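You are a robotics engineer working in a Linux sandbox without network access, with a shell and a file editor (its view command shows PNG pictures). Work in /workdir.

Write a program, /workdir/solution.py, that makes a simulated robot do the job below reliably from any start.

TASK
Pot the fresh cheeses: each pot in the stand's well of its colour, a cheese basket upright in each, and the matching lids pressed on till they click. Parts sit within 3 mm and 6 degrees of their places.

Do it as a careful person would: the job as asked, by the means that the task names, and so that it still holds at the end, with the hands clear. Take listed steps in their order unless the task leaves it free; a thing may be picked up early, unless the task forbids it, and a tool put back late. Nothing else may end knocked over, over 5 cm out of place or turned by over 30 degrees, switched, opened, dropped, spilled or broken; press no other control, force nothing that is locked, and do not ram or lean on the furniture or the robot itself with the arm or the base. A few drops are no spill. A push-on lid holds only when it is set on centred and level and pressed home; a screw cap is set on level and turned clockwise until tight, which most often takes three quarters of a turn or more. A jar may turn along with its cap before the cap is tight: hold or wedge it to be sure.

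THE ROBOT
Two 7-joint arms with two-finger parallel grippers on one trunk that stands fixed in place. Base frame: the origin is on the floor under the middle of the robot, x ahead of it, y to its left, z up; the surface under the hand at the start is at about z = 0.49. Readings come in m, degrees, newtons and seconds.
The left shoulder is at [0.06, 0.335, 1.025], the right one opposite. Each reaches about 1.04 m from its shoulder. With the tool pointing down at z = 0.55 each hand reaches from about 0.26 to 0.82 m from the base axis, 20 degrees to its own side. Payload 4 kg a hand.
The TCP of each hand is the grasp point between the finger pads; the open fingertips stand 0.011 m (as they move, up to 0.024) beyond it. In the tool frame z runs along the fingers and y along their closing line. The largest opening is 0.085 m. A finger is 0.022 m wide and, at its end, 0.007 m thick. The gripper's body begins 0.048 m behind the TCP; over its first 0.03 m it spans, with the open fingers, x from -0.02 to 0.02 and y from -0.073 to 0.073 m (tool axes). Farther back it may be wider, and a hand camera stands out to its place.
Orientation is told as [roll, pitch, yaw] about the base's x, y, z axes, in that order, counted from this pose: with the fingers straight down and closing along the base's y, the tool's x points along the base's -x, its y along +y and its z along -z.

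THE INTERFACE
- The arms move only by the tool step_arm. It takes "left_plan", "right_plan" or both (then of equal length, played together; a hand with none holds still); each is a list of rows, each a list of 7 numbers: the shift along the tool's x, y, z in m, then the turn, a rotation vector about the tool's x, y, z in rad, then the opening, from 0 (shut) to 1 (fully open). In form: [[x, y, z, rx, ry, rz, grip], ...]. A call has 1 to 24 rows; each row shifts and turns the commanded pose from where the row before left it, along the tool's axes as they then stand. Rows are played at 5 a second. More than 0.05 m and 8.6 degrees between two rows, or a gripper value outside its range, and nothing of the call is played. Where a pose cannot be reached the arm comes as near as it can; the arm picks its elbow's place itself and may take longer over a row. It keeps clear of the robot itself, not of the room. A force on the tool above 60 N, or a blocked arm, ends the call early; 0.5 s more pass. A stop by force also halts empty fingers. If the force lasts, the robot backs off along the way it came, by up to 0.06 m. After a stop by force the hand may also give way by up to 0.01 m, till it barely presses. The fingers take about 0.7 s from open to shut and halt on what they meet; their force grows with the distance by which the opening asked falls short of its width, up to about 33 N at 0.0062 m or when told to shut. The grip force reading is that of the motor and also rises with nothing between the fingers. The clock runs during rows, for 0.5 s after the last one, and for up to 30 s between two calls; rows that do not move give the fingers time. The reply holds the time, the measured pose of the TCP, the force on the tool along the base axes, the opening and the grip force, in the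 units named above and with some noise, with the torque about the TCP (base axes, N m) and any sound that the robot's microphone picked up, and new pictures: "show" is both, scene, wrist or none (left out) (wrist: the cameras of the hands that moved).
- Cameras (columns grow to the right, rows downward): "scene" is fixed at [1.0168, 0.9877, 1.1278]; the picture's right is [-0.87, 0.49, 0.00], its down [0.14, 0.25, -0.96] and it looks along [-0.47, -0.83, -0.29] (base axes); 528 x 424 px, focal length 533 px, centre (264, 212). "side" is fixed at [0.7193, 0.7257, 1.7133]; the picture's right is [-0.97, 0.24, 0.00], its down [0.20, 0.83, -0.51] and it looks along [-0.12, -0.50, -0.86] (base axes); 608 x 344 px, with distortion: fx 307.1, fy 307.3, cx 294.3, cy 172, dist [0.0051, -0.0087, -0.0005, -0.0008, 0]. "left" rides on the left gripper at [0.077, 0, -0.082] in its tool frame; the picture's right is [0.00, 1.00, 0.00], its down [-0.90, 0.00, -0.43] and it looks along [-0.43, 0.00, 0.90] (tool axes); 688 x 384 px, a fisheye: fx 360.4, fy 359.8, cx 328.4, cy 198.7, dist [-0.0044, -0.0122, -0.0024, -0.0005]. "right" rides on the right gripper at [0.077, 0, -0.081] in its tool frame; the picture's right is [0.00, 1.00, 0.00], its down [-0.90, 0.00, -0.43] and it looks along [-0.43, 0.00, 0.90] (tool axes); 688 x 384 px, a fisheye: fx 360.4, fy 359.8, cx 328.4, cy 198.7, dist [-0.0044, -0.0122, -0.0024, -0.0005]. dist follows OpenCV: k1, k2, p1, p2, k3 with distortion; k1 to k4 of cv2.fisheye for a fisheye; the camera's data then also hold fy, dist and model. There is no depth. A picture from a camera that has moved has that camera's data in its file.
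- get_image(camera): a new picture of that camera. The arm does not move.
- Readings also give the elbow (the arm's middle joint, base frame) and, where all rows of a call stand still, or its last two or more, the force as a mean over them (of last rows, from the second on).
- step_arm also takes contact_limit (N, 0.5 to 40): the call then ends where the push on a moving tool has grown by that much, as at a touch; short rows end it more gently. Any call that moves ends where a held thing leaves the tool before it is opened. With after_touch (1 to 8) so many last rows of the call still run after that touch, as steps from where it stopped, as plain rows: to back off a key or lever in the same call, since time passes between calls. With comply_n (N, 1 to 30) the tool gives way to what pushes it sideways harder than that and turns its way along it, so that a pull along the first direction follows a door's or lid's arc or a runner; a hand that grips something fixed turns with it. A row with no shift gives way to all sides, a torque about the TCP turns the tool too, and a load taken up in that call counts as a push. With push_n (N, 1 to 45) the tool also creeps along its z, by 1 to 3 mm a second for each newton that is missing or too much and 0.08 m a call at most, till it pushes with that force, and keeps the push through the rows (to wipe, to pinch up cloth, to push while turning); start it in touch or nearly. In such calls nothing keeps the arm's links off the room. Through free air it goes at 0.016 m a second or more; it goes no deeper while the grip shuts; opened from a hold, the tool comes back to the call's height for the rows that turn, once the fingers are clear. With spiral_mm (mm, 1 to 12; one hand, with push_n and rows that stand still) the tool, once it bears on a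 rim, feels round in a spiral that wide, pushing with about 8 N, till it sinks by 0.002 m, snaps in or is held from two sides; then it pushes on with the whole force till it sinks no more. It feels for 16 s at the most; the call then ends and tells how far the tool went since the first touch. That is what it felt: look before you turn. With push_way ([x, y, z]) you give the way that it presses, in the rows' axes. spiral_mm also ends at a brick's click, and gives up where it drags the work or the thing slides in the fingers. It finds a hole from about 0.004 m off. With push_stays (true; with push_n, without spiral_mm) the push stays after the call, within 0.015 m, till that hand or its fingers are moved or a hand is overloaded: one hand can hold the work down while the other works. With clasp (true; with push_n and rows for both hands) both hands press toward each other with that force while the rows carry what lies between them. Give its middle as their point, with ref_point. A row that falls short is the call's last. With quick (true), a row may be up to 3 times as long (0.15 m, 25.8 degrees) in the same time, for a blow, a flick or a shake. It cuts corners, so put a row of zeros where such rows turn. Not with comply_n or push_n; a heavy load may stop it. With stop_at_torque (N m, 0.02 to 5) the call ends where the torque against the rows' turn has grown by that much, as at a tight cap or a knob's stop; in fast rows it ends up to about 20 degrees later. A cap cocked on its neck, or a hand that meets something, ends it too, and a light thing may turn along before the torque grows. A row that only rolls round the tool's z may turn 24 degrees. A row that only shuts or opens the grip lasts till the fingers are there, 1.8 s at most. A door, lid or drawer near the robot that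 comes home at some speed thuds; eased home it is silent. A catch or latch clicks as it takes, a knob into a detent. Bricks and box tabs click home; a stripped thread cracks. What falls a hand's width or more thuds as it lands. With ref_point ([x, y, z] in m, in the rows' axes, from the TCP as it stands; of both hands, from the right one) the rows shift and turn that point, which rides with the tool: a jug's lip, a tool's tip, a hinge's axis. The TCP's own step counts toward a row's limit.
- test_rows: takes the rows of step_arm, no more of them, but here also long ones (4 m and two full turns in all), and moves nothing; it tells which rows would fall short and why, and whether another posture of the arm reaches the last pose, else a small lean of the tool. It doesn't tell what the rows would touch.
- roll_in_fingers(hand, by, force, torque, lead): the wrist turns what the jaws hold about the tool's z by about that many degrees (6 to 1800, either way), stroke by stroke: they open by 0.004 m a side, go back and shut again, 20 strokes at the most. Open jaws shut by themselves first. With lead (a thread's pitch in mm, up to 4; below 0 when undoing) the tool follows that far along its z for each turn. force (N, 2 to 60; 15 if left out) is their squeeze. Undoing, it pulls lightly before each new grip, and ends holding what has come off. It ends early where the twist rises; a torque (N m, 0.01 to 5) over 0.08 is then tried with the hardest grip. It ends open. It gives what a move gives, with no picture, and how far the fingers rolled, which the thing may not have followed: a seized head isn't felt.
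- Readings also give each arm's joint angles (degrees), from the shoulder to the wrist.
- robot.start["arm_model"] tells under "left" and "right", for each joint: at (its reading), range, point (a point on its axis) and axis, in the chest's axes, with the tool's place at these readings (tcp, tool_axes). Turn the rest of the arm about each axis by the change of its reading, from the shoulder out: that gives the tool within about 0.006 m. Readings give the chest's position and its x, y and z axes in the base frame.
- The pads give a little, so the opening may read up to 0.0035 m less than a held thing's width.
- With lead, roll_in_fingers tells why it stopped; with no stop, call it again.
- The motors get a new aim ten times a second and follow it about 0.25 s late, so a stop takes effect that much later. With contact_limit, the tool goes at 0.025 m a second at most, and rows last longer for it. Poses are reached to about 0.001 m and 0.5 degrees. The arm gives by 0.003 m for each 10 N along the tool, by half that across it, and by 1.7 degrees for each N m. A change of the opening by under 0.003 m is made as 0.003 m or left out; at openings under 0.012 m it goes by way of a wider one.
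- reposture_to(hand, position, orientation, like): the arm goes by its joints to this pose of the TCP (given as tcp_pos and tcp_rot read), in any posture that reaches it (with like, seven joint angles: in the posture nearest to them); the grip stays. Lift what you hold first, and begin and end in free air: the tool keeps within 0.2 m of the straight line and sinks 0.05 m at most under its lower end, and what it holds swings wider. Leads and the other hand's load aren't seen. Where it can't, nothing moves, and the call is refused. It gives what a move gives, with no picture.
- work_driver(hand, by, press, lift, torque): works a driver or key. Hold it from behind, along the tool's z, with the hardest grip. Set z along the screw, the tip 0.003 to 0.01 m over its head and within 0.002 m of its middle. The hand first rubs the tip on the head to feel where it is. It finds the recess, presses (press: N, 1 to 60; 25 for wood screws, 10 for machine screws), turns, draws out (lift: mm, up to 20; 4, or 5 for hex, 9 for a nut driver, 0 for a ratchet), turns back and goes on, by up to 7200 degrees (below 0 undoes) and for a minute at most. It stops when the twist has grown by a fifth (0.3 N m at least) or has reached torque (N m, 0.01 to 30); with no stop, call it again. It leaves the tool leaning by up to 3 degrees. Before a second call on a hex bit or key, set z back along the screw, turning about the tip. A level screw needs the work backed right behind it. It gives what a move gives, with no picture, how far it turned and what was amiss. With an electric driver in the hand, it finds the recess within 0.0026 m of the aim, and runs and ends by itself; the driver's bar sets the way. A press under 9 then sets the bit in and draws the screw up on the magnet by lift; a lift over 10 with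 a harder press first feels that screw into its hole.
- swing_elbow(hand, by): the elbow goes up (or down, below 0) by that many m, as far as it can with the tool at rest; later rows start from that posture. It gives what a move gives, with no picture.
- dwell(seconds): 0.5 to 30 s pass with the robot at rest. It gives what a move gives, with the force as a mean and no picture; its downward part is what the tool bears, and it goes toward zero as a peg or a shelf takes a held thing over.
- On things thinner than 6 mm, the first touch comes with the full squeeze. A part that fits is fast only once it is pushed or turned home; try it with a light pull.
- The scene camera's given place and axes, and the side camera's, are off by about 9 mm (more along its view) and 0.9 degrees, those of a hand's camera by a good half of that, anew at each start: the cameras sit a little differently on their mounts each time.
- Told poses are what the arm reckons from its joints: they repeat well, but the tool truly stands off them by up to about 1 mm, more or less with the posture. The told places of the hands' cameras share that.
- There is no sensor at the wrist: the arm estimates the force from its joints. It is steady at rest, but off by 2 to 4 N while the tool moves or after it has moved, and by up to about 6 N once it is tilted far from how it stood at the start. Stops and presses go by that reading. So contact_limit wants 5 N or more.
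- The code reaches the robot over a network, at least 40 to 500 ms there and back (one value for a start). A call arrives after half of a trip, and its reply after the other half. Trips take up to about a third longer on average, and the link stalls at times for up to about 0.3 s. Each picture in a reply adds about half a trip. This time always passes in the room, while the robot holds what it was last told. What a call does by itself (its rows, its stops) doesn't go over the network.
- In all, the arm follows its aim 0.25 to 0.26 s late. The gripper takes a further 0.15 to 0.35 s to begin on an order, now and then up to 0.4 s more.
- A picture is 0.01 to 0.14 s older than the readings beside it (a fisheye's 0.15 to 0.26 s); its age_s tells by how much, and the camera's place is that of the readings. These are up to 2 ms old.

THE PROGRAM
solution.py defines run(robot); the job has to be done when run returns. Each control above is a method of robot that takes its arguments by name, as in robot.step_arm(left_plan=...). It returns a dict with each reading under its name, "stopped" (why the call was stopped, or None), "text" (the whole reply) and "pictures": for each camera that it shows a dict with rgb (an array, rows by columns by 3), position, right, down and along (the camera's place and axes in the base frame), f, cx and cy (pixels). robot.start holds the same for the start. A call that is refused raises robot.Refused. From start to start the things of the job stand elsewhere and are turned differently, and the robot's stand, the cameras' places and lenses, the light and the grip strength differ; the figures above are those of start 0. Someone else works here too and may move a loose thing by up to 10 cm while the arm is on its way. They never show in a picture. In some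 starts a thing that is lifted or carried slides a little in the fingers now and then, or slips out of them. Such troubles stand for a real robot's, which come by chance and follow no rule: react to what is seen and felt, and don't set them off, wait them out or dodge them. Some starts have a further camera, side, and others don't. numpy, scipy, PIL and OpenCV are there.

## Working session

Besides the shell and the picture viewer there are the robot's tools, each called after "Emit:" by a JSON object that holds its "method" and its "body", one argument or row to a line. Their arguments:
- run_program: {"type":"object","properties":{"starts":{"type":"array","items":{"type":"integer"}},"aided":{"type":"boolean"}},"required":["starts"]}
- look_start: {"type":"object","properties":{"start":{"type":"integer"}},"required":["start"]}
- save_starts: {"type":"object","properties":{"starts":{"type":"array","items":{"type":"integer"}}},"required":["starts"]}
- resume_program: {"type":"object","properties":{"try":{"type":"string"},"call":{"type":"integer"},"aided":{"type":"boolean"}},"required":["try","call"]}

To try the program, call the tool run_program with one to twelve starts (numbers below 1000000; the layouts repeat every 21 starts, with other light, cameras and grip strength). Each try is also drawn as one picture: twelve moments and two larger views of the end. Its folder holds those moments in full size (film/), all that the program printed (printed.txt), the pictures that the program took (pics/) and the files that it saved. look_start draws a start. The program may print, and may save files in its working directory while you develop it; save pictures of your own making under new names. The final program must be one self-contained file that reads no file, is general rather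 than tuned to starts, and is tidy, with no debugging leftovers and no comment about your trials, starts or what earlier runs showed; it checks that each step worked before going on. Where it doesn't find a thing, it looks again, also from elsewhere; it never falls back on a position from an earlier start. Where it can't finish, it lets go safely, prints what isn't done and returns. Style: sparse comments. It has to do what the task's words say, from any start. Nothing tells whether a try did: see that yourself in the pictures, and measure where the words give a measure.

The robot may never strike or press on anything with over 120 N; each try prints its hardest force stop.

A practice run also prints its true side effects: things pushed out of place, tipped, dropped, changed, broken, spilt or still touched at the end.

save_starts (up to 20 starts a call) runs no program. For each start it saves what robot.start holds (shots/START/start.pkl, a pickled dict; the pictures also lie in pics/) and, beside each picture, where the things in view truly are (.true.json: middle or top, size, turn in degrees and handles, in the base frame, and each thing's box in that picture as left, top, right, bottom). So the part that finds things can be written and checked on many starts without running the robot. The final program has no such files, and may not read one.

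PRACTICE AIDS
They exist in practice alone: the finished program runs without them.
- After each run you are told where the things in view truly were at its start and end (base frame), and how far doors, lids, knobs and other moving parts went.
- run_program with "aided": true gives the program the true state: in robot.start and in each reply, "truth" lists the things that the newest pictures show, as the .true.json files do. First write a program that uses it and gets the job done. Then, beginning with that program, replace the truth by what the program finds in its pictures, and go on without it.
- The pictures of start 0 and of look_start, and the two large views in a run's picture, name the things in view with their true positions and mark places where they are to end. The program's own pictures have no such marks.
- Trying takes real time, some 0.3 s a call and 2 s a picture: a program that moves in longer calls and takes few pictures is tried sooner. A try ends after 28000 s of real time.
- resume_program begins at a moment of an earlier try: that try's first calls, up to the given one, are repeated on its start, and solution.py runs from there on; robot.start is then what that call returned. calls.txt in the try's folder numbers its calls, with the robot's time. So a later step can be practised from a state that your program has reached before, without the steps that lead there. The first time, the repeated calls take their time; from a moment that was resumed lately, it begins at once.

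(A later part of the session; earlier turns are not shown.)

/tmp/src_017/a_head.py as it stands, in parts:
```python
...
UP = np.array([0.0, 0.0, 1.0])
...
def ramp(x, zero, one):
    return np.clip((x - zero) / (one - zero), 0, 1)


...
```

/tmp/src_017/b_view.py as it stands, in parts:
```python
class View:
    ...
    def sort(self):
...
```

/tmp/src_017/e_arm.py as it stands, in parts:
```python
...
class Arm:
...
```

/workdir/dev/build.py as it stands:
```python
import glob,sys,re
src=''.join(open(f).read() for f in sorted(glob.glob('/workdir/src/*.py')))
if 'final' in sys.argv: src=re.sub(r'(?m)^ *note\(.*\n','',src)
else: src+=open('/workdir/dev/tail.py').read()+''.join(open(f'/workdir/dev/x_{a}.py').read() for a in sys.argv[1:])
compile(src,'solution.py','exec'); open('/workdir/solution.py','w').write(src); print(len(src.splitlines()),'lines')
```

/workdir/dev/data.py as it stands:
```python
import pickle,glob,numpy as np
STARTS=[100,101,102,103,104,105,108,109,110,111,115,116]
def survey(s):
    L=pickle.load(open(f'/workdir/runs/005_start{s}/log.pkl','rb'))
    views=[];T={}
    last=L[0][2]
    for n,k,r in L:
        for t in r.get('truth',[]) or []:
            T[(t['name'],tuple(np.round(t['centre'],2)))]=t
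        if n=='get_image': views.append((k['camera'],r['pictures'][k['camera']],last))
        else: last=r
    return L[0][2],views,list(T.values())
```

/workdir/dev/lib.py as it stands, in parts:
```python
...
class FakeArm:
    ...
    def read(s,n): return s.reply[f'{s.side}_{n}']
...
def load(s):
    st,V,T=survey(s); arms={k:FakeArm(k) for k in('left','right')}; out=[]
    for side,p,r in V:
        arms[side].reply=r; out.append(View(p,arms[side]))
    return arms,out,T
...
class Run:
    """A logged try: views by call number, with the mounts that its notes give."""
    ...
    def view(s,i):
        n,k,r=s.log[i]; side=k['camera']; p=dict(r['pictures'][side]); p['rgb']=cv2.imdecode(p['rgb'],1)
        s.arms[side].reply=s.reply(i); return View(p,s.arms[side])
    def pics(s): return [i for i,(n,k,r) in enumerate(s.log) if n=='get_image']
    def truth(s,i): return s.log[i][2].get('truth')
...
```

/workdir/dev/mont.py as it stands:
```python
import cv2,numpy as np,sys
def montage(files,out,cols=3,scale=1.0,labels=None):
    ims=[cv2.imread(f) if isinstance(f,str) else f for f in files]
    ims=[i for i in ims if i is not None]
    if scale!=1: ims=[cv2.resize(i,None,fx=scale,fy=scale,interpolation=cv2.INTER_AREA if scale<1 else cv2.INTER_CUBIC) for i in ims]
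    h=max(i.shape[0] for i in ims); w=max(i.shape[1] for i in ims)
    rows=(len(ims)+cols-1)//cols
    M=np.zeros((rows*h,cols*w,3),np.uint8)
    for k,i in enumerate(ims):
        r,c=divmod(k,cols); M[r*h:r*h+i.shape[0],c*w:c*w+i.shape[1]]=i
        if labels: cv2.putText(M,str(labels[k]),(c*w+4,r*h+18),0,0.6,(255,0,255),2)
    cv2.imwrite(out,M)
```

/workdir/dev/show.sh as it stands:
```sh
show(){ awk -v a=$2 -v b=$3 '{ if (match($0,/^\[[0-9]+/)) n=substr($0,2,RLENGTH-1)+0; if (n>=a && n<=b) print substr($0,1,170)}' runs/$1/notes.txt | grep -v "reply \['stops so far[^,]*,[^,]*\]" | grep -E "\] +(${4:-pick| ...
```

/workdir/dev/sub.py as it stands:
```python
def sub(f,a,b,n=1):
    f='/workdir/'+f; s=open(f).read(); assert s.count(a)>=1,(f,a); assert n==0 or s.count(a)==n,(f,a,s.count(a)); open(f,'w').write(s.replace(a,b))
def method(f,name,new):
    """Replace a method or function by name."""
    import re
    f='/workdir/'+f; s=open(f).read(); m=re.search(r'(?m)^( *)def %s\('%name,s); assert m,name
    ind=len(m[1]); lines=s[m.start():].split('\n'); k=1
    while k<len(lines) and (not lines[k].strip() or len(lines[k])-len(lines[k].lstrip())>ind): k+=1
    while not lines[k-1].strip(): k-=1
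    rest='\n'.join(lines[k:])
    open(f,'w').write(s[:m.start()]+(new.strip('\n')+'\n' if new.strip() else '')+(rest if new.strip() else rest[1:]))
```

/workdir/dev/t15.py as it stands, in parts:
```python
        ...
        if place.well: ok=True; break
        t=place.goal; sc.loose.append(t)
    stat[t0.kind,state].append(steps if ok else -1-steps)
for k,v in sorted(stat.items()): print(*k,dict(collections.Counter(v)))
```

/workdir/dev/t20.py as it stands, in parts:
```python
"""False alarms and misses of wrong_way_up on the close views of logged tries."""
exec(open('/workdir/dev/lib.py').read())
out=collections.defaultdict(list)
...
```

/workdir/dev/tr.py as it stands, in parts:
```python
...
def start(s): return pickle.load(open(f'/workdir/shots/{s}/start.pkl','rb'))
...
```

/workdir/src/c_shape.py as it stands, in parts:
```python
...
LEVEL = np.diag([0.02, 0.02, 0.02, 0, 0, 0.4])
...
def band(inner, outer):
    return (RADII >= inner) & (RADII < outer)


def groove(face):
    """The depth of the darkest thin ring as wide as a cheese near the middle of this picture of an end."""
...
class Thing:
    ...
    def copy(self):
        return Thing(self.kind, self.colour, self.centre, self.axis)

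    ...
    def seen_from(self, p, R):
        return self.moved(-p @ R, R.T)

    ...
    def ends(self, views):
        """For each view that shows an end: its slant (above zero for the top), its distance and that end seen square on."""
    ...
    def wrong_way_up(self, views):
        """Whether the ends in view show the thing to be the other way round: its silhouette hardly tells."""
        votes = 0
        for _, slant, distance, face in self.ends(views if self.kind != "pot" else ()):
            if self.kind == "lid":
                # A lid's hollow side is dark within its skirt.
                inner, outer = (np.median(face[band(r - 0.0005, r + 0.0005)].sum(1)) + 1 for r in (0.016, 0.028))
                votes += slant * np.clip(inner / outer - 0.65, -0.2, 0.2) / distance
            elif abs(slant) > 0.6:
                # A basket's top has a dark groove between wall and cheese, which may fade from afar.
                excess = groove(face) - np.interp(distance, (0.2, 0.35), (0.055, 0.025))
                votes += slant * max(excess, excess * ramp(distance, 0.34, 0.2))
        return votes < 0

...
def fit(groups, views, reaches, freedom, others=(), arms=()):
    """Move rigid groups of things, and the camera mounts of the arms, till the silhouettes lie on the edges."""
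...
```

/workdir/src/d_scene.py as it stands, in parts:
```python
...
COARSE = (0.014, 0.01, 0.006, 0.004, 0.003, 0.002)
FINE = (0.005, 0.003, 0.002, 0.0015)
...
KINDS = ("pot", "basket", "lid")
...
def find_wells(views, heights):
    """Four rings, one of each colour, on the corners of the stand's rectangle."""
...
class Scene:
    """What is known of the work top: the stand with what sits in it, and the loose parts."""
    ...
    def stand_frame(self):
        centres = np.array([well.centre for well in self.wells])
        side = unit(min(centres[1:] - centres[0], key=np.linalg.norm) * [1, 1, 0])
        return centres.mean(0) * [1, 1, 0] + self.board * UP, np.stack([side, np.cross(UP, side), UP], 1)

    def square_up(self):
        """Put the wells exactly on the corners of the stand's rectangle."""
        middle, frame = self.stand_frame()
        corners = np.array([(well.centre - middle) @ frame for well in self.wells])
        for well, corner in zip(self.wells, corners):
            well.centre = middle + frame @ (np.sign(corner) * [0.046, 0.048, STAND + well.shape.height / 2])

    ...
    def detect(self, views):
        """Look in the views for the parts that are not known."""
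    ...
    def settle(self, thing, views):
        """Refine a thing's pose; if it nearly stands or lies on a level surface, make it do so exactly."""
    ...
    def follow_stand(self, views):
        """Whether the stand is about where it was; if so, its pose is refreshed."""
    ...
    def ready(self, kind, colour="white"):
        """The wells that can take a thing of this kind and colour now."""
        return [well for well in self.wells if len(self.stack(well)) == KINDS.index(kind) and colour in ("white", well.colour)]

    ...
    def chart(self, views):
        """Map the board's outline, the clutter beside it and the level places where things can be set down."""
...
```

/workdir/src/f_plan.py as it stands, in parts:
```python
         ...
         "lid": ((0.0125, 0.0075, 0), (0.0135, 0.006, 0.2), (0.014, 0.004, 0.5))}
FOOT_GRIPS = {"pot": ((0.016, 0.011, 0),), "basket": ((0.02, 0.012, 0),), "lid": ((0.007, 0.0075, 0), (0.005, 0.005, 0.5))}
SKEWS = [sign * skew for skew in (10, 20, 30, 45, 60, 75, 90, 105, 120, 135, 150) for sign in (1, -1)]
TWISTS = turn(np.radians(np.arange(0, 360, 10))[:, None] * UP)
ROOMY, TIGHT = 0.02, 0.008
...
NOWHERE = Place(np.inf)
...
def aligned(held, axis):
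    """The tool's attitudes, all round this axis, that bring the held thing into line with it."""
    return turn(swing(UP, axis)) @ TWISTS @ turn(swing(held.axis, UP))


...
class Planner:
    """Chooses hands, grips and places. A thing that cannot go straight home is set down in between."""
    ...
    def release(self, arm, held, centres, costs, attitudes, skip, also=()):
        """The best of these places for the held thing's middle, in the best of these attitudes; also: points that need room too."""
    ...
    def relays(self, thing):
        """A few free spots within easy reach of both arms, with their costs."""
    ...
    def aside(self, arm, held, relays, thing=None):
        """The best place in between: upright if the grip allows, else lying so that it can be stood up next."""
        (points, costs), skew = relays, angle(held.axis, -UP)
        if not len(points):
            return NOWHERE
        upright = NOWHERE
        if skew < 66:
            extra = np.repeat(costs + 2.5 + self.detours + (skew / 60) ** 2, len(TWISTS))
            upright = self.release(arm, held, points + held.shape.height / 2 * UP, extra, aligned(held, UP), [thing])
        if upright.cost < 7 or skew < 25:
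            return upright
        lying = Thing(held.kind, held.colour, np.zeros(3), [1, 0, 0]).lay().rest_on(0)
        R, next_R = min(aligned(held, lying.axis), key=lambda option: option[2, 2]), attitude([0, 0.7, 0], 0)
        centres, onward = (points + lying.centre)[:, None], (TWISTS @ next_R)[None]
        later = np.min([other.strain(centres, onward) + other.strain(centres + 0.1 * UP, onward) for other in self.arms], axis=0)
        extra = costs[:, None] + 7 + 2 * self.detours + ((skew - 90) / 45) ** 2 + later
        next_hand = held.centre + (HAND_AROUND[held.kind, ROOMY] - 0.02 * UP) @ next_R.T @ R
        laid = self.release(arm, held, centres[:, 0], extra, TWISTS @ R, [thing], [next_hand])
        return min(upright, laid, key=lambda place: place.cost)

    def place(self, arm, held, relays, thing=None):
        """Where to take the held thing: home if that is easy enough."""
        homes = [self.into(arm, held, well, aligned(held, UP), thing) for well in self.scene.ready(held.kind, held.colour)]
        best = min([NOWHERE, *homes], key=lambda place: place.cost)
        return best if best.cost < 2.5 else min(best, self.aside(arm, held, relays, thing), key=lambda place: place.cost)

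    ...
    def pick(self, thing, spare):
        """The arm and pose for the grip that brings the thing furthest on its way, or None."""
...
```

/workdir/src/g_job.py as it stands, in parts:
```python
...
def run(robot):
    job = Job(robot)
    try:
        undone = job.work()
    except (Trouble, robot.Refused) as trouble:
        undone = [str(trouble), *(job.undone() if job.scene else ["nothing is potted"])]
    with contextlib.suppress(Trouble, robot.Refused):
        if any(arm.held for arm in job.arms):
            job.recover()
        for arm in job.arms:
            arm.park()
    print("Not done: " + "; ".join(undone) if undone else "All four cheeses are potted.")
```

```bash
cd /workdir && . dev/show.sh; show 011_start275 195 275 "pick|put|TROUBLE|try white|around|confirm|DROP" 24; python3 - <<'E'
exec(open('/workdir/dev/lib.py').read())
r=Run('011_start275'); P=[i for i in r.pics() if 225<=i<=262][:12]
ims=[]
for i in P:
    im=r.view(i).rgb[...,::-1][:,130:530].copy(); cv2.putText(im,str(i),(5,25),0,.8,(0,0,255),2); ims.append(cv2.resize(im,None,fx=.7,fy=.7))
montage(ims,'v/a.png',6)
E
```

```text
[195 295] around basket [ 0.0135 -0.0004  0.027 ] [-0.7046  0.0001 -0.7096] [-0.0006 -0.0002  0.0008] [-0.0131 -0.0014  0.0133] 0.8024
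[197 298] TROUBLE the right arm was stopped: stopped in row 5 (right hand): the held thing left the tool; the commanded pose is now the measured one
[205 309] try white 1 [ 0.5879 -0.3195  0.8033] basket [ 0.5868 -0.3177  0.7904] [-0.0382 -0.9993  0.004 ] 0.8900 (np.float64(0.8900109211427221), 254)
[205 309] pick basket 4.1107
[207 314] confirm basket [-0.0001 -0.0003  0.    ] 0.8672 86
[209 315] confirm basket [0.0005 0.0001 0.    ] 0.7616 134
[211 318] around basket [ 0.0116 -0.0002  0.0275] [-0.7084  0.0008 -0.7059] [-0.0008 -0.0001  0.0002] [-0.008  -0.0017  0.0081] 0.7304
[213 321] put basket [0.44   0.04   0.7983] [ 0. -0.  1.] 3.3650 None
[214 324] DROP basket [ 0.53 -0.21  0.92]
[217 329] TROUBLE the basket slipped out of the fingers
[225 340] try white 1 [ 0.3885 -0.1283  0.8033] basket [ 0.3954 -0.1283  0.8004] [ 0.0134  0.9999 -0.0068] -0.0538 (np.float64(0.09210619278293398), 207)
[225 340] try white 1 [ 0.4062 -0.2457  0.8033] basket [ 0.4037 -0.2513  0.7947] [-0.7035 -0.7034 -0.1016] 0.6861 (np.float64(0.6861264908725863), 86)
[225 340] pick basket 7.8246
[227 346] confirm basket [-0.0011 -0.0022  0.    ] 0.6539 86
[229 348] confirm basket [-0.0009 -0.001   0.    ] 0.6783 86
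[231 350] around basket [ 0.006  -0.      0.0075] [-0.9645 -0.0007  0.2639] [-0.0005  0.0002  0.0014] [0.0022 0.0004 0.0078] 0.7024
[233 354] put basket [0.44   0.1    0.7914] [ 0.5   -0.866  0.   ] 7.6404 None
[235 357] DROP basket [0.46 0.07 0.92]
[239 363] TROUBLE the right arm fell short
[247 377] try white 1 [0.4641 0.0617 0.8033] basket [0.4633 0.0607 0.7903] [-0.4326  0.9008 -0.0366] 0.8164 (np.float64(0.819288425859296), 256)
[247 377] pick basket 5.3871
[249 381] confirm basket [-0.001   0.0009  0.    ] 0.4130 86
[249 381] TROUBLE the basket is not where it was
[257 394] pick basket 7.3861
```

View /workdir/v/a.png

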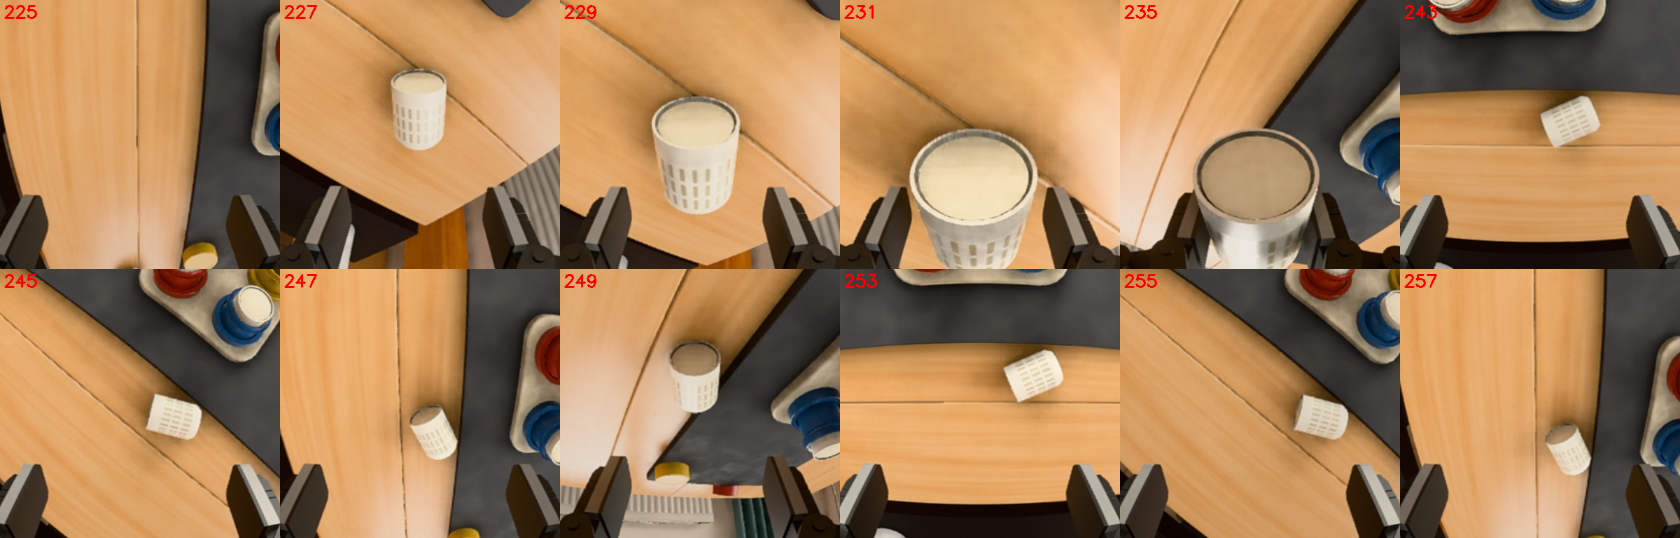

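```bash
cd /workdir && cat > dev/t21.py <<'E'
"""Offline: redo a try's survey, then play the whole job through the planner alone."""
exec(open('/workdir/dev/lib.py').read())
import time
def note(*a):
    if a[0]=='FLIP': print('  ',*a)
class RB: pass
for d in [d for a in sys.argv[1:] for d in sorted(glob.glob(f'/workdir/runs/{a}*'))]:
    r=Run(d.split('/')[-1]); end=int(re.search(r'\[(\d+) \d+\] calibrated',r.notes)[1]); P=[i for i in r.pics() if i<=end][1:]
    V=[r.view(j) for j in P]; wells=find_wells(V[:3],[r.board+0.024]); fit([[w] for w in wells],V[:3],COARSE+FINE,LEVEL); sc=Scene(wells); sc.square_up(); sc.follow_stand(V)
    sc.detect(V)
    for t in sc.loose: sc.settle(t,V)
    sc.chart(V); rb=RB(); rb.start=r.log[0][2]; arms=[Arm(rb,'left'),Arm(rb,'right')]
    for a in arms: a.floor=sc.board+0.11
    pickle.dump(([(t.kind,t.colour,t.centre,t.axis) for t in sc.wells+sc.loose],sc.ground,sc.room,{k:v for k,v in rb.start.items() if k!='pictures'}),open(f'dev/job{d.split("start")[-1]}.pkl','wb'))
    odd=[(t.kind[0],round(t.axis[2],1)) for t in sc.loose if t.axis[2]<.9]; n=len(sc.loose); pl=Planner(sc,arms); steps=''
    for kind in KINDS:
        for _ in range(12):
            T=sorted([t for t in sc.loose if t.kind==kind and sc.ready(kind,t.colour)],key=lambda t:np.linalg.norm(t.centre-sc.stand_frame()[0]))
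            go=next(((t,pl.pick(t,s)) for s in (ROOMY,TIGHT) for t in T if pl.pick(t,s)),None)
            if not go: break
            t,(arm,p,R)=go; sc.loose.remove(t); place=pl.place(arm,t.seen_from(p,R),pl.relays(None))
            if place.goal.axis[2]<.5: pl.avoided.append((arm.side,place.p,place.R))
            pl.detours=0 if place.well else pl.detours+1
            (sc.seated if place.well else sc.loose).append(place.goal); steps+=kind[0].upper() if place.well else 'u' if place.goal.axis[2]>.5 else '_'
    print(d[-3:],n,[(a,float(b)) for a,b in odd],steps,flush=True)
E
(python3 dev/t21.py 017_start42[0-4] 009_start25 > /tmp/a.txt 2>&1 &  python3 dev/t21.py 017_start42[5-9] 009_start26[0-3] > /tmp/b.txt 2>&1; wait); cat /tmp/a.txt /tmp/b.txt | cut -c1-170 | head -50
```

```text
   FLIP basket [ 0.  -0.1 -1. ]
420 12 [('p', 0.1)] PPP_PBBBBLLLL
421 12 [] PPPPBBBBLLLL
422 12 [] PPPPBBBBLLLL
423 12 [('b', 0.0)] PPPPBBB_uBLLLL
424 12 [('b', 0.0)] PuPPP_uBBBBLLLL
   FLIP basket [-0.  0.  1.]
252 12 [('p', 0.1), ('b', -1.0)] PPP_P_BBuBBLLLL
257 12 [] PPPuPBBBBLLLL
259 12 [('b', 0.0)] PPPP_BBBuBLLLL
425 12 [] PPPuPBBBBuLLLL
   FLIP basket [ 0.1 -0.1 -1. ]
426 12 [('p', 0.1)] uP_PuPPBBBBLLLL
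427 12 [('b', 0.0)] PPPP_BBBuBLLLL
428 12 [] PPPPBBBBLLLL
429 12 [] PPPPBBBBLLLL
   FLIP yellow lid [ 0.   0.3 -1. ]
260 12 [] PPPPBBBBLLLL
261 12 [] PPPPBBBBLLLL
263 12 [('p', 0.1)] PuPPPBBBBLLLL
```

```bash
cd /workdir && python3 - <<'E'
exec(open('/workdir/dev/lib.py').read())
r=Run('009_start252'); end=int(re.search(r'\[(\d+) \d+\] calibrated',r.notes)[1]); P=[i for i in r.pics() if i<=end][1:]
V=[r.view(j) for j in P]; T={}
for j in P:
    for t in r.truth(j) or []:
        if 'basket' in t['name']: T[tuple(np.round(t['centre'],2))]=t['centre']
ims=[]
for c in T.values():
    t=Thing('basket','white',c); E=[e for e in t.ends(V) if e[1]>.6]; print(np.round(c,2),t.wrong_way_up(V),[(round(float(e[2]),2),int(1000*groove(e[3]))) for e in E])
    ims+=[np.uint8(e[3][...,::-1]) for e in E][:10]; ims+=[np.zeros_like(ims[0])]*(-len(ims)%10)
montage(ims,'v/a.png',10)
E
```

```text
[0.56 0.42 0.81] False [(0.38, 4), (0.35, 12), (0.35, 11), (0.49, 6)]
[ 0.56 -0.06  0.81] False [(0.4, 2), (0.49, 1), (0.35, 30), (0.35, 30)]
[ 0.74 -0.18  0.81] False [(0.4, 31), (0.32, 33)]
[0.64 0.36 0.81] True [(0.32, 30), (0.39, 3), (0.34, 12), (0.39, 4), (0.35, 11), (0.45, 12), (0.46, 9)]
```

View /workdir/v/a.png

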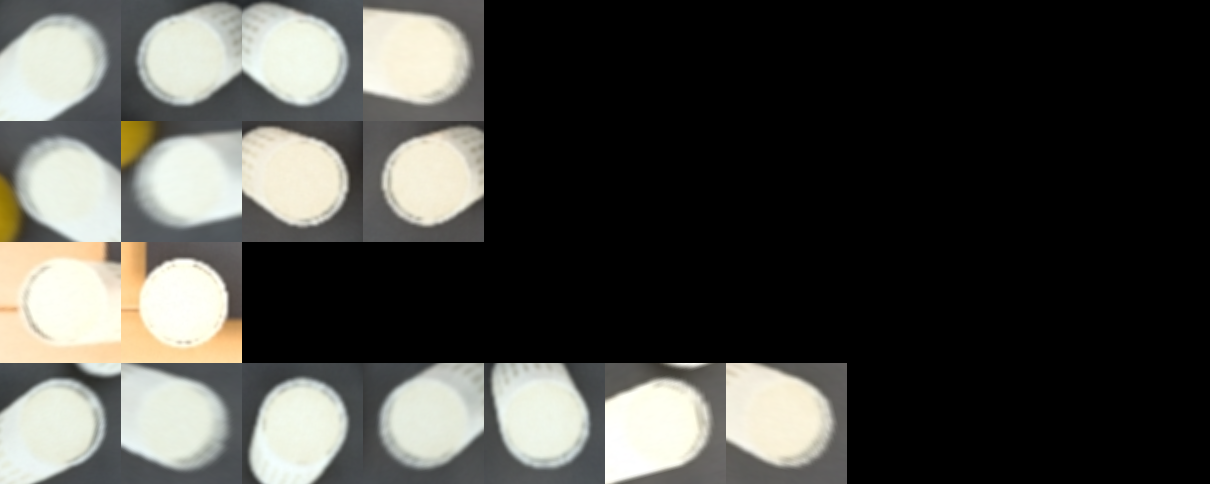

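```bash
cd /workdir && python3 - <<'E'
exec(open('/workdir/dev/lib.py').read())
S=pickle.load(open('/workdir/dev/rings.pkl','rb'))
S=[s for s in S if s['slant']>.6 and s['free'][band(0,.022)].mean()>200 and s['rgb'][50:70,50:70].mean()>90]
for s in S: s['g']=1000*groove(s['rgb'].astype(np.float32))
E=[.1,.18,.21,.24,.27,.30,.33,.36,.42]
for lo,hi in zip(E,E[1:]):
    f=lambda L:np.sort([s['g'] for s in S if s['label'] in L and lo<=s['d']<hi])
    print(hi,'tops',len(f((1,2))),f((1,2))[:7].round(),'| bottoms',f((-1,-3))[-4:].round(),'in pot',f((-2,))[-4:].round())
E
```

```text
0.18 tops 118 [119. 121. 121. 121. 132. 133. 134.] | bottoms [17. 18. 34. 35.] in pot []
0.21 tops 47 [ 76.  77.  86.  88.  92.  94. 103.] | bottoms [ 7. 22.] in pot []
0.24 tops 87 [ 86.  89.  94.  94.  98.  99. 109.] | bottoms [12. 12. 15. 26.] in pot [40. 42.]
0.27 tops 44 [78. 81. 84. 85. 92. 94. 94.] | bottoms [13. 13. 15. 22.] in pot [59. 59. 67. 68.]
0.3 tops 56 [22. 42. 43. 49. 50. 63. 64.] | bottoms [5. 7.] in pot [24. 28.]
0.33 tops 66 [30. 30. 30. 30. 32. 34. 43.] | bottoms [8. 8. 9. 9.] in pot []
0.36 tops 82 [11. 11. 12. 12. 29. 29. 30.] | bottoms [4. 5. 6. 7.] in pot []
0.42 tops 143 [2. 3. 3. 3. 5. 5. 7.] | bottoms [5. 6.] in pot []
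```

```bash
cd /workdir && python3 - <<'E'
exec(open('dev/sub.py').read())
sub('src/c_shape.py','''                excess = groove(face) - np.interp(distance, (0.2, 0.35), (0.055, 0.025))
                votes += slant * max(excess, excess * ramp(distance, 0.34, 0.2))
''','''                excess = groove(face) - np.interp(distance, (0.2, 0.33), (0.055, 0.02))
                votes += slant * excess * (excess > 0 or distance < 0.27)
''')
s=open('dev/t10.py').read()
s=s.replace("        t=place.goal; sc.loose.append(t)\n","        t=place.goal; sc.loose.append(t); pl.detours+=1\n        if t.axis[2]<.5: pl.avoided.append((arm.side,place.p,place.R))\n")
open('dev/t10.py','w').write(s)
s=open('dev/t15.py').read()
s=s.replace("        t=place.goal; sc.loose.append(t)\n","        t=place.goal; sc.loose.append(t); pl.detours+=1\n        if t.axis[2]<.5: pl.avoided.append((arm.side,place.p,place.R))\n")
open('dev/t15.py','w').write(s)
E
(python3 dev/t10.py 1 400 > /tmp/a.txt 2>&1 &  (python3 dev/t21.py 009_start252 017_start42[06] ; python3 dev/t10.py 2 330 lying) > /tmp/b.txt 2>&1; wait); cat /tmp/a.txt /tmp/b.txt | cut -c1-170 | head -50
```

```text
FAIL 116 pot lying [ 0.566 -0.125  0.814] [ 0.117 -0.99   0.074] gap 0.000 steps 0 
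FAIL 111 pot lying [0.623 0.461 0.809] [0.756 0.651 0.074] gap 0.002 steps 0 
FAIL 103 pot lying [0.711 0.43  0.809] [-0.33   0.941  0.074] gap 0.000 steps 0 
FAIL 101 basket lying [0.943 0.47  0.791] [ 0.08  -0.997  0.   ] gap 0.096 steps 0 
basket inverted {2: 22, 3: 13}
basket lying {3: 10, 2: 21, -1: 1}
basket up {1: 40, 2: 1}
lid inverted {3: 17, 2: 17}
lid lying {2: 23, 3: 6}
lid up {1: 29, 2: 1}
pot inverted {2: 27, 3: 8}
pot lying {2: 25, 3: 8, -1: 3, 1: 2}
pot up {1: 28}
252 12 [('p', 0.1)] PPP_PBBBBLLLL
   FLIP basket [ 0.  -0.1 -1. ]
420 12 [('p', 0.1)] PPP_PBBBBLLLL
   FLIP basket [ 0.1 -0.1 -1. ]
426 12 [('p', 0.1)] uP_PuPPBBBBLLLL
FAIL 104 pot lying [0.706 0.1   0.813] [-0.922 -0.38   0.074] gap 0.009 steps 0 
FAIL 103 lid lying [0.941 0.649 0.797] [ 0.129 -0.992  0.   ] gap 0.334 steps 0 
FAIL 101 pot lying [0.656 0.356 0.81 ] [0.166 0.983 0.074] gap 0.009 steps 0 
FAIL 100 pot lying [0.597 0.397 0.811] [ 0.297 -0.952  0.074] gap 0.004 steps 0 
FAIL 109 basket lying [ 0.512 -0.114  0.807] [ 0.363 -0.932  0.   ] gap 0.003 steps 0 
FAIL 100 pot lying [0.61  0.354 0.811] [-0.891  0.449  0.074] gap 0.004 steps 0 
FAIL 100 pot lying [0.616 0.307 0.811] [-0.891 -0.447  0.074] gap 0.012 steps 0 
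FAIL 101 basket lying [0.946 0.357 0.791] [-0.445 -0.895  0.   ] gap 0.133 steps 0 
basket lying {2: 54, 3: 21, -1: 2}
lid lying {2: 48, 3: 14, -1: 1}
pot lying {2: 48, -1: 5, 1: 17, 3: 12}
```

```bash
cd /workdir && python3 - <<'E'
exec(open('dev/sub.py').read())
sub('src/f_plan.py','''        """The best place in between: upright if the grip allows, else lying so that it can be stood up next."""''','''        """The best place in between: upright if the grip allows, else lying so that it can be stood up next, else on its head."""''')
sub('src/f_plan.py','''        upright = NOWHERE
        if skew < 66:
            extra = np.repeat(costs + 2.5 + self.detours + (skew / 60) ** 2, len(TWISTS))
            upright = self.release(arm, held, points + held.shape.height / 2 * UP, extra, aligned(held, UP), [thing])
        if upright.cost < 7 or skew < 25:
            return upright
''','''        standing = NOWHERE
        if not 66 < skew < 155:
            axis, price = (UP, 2.5 + self.detours + (skew / 60) ** 2) if skew < 90 else (-UP, 15 + 3 * self.detours)
            standing = self.release(arm, held, points + held.shape.height / 2 * UP, np.repeat(costs + price, len(TWISTS)),
                                    aligned(held, axis), [thing])
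        if standing.cost < 7 or not 25 < skew < 155:
            return standing
''')
sub('src/f_plan.py','return min(upright, laid,','return min(standing, laid,')
sub('src/f_plan.py','''135, 150) for sign in (1, -1)]''','''135, 150, 165) for sign in (1, -1)] + [180]''')
sub('src/f_plan.py','''"basket": ((0.02, 0.012, 0),), "lid": ((0.007, 0.0075, 0), (0.005, 0.005, 0.5))}''','''"basket": ((0.02, 0.012, 0), (0.012, 0.005, 3)),
              "lid": ((0.007, 0.0075, 0), (0.005, 0.005, 0.5), (0.003, 0.003, 3))}''')
sub('src/f_plan.py','''FOOT_GRIPS = {"pot": ((0.016, 0.011, 0),), "basket"''','''FOOT_GRIPS = {"pot": ((0.016, 0.011, 0), (0.01, 0.005, 3)),
              "basket"''')
E
(python3 dev/t15.py 1 200 up lying inverted > /tmp/a.txt 2>&1 &  python3 dev/t10.py 3 200 inverted > /tmp/b.txt 2>&1; wait); cat /tmp/a.txt; echo; cat /tmp/b.txt | cut -c1-170 | head -50
```

```text
basket inverted {3: 13, 2: 7, 4: 1}
basket lying {3: 3, -1: 4, 2: 3}
basket up {1: 15}
lid inverted {3: 4, -1: 10, 4: 5}
lid lying {-1: 15, 2: 1}
lid up {-1: 9, 1: 7}
pot inverted {3: 3, 2: 9, 4: 1}
pot lying {3: 3, 1: 1, -1: 2, 2: 1}
pot up {1: 10}

basket inverted {3: 22, 2: 13}
lid inverted {3: 19, 2: 15}
pot inverted {3: 11, 2: 24}
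```

```bash
cd /workdir && python3 - <<'E'
exec(open('dev/sub.py').read())
sub('src/g_job.py','''    except (Trouble, robot.Refused) as trouble:
        undone = [str(trouble), *(job.undone() if job.scene else ["nothing is potted"])]
    with contextlib.suppress(Trouble, robot.Refused):
''','''    except Exception as error:
        note(traceback.format_exc())
        undone = [f"stopped by {error!r}", *(job.undone() if job.scene else ["nothing is potted"])]
    with contextlib.suppress(Trouble, robot.Refused):
''')
E
python3 dev/build.py
```

```text
1464 lines
```

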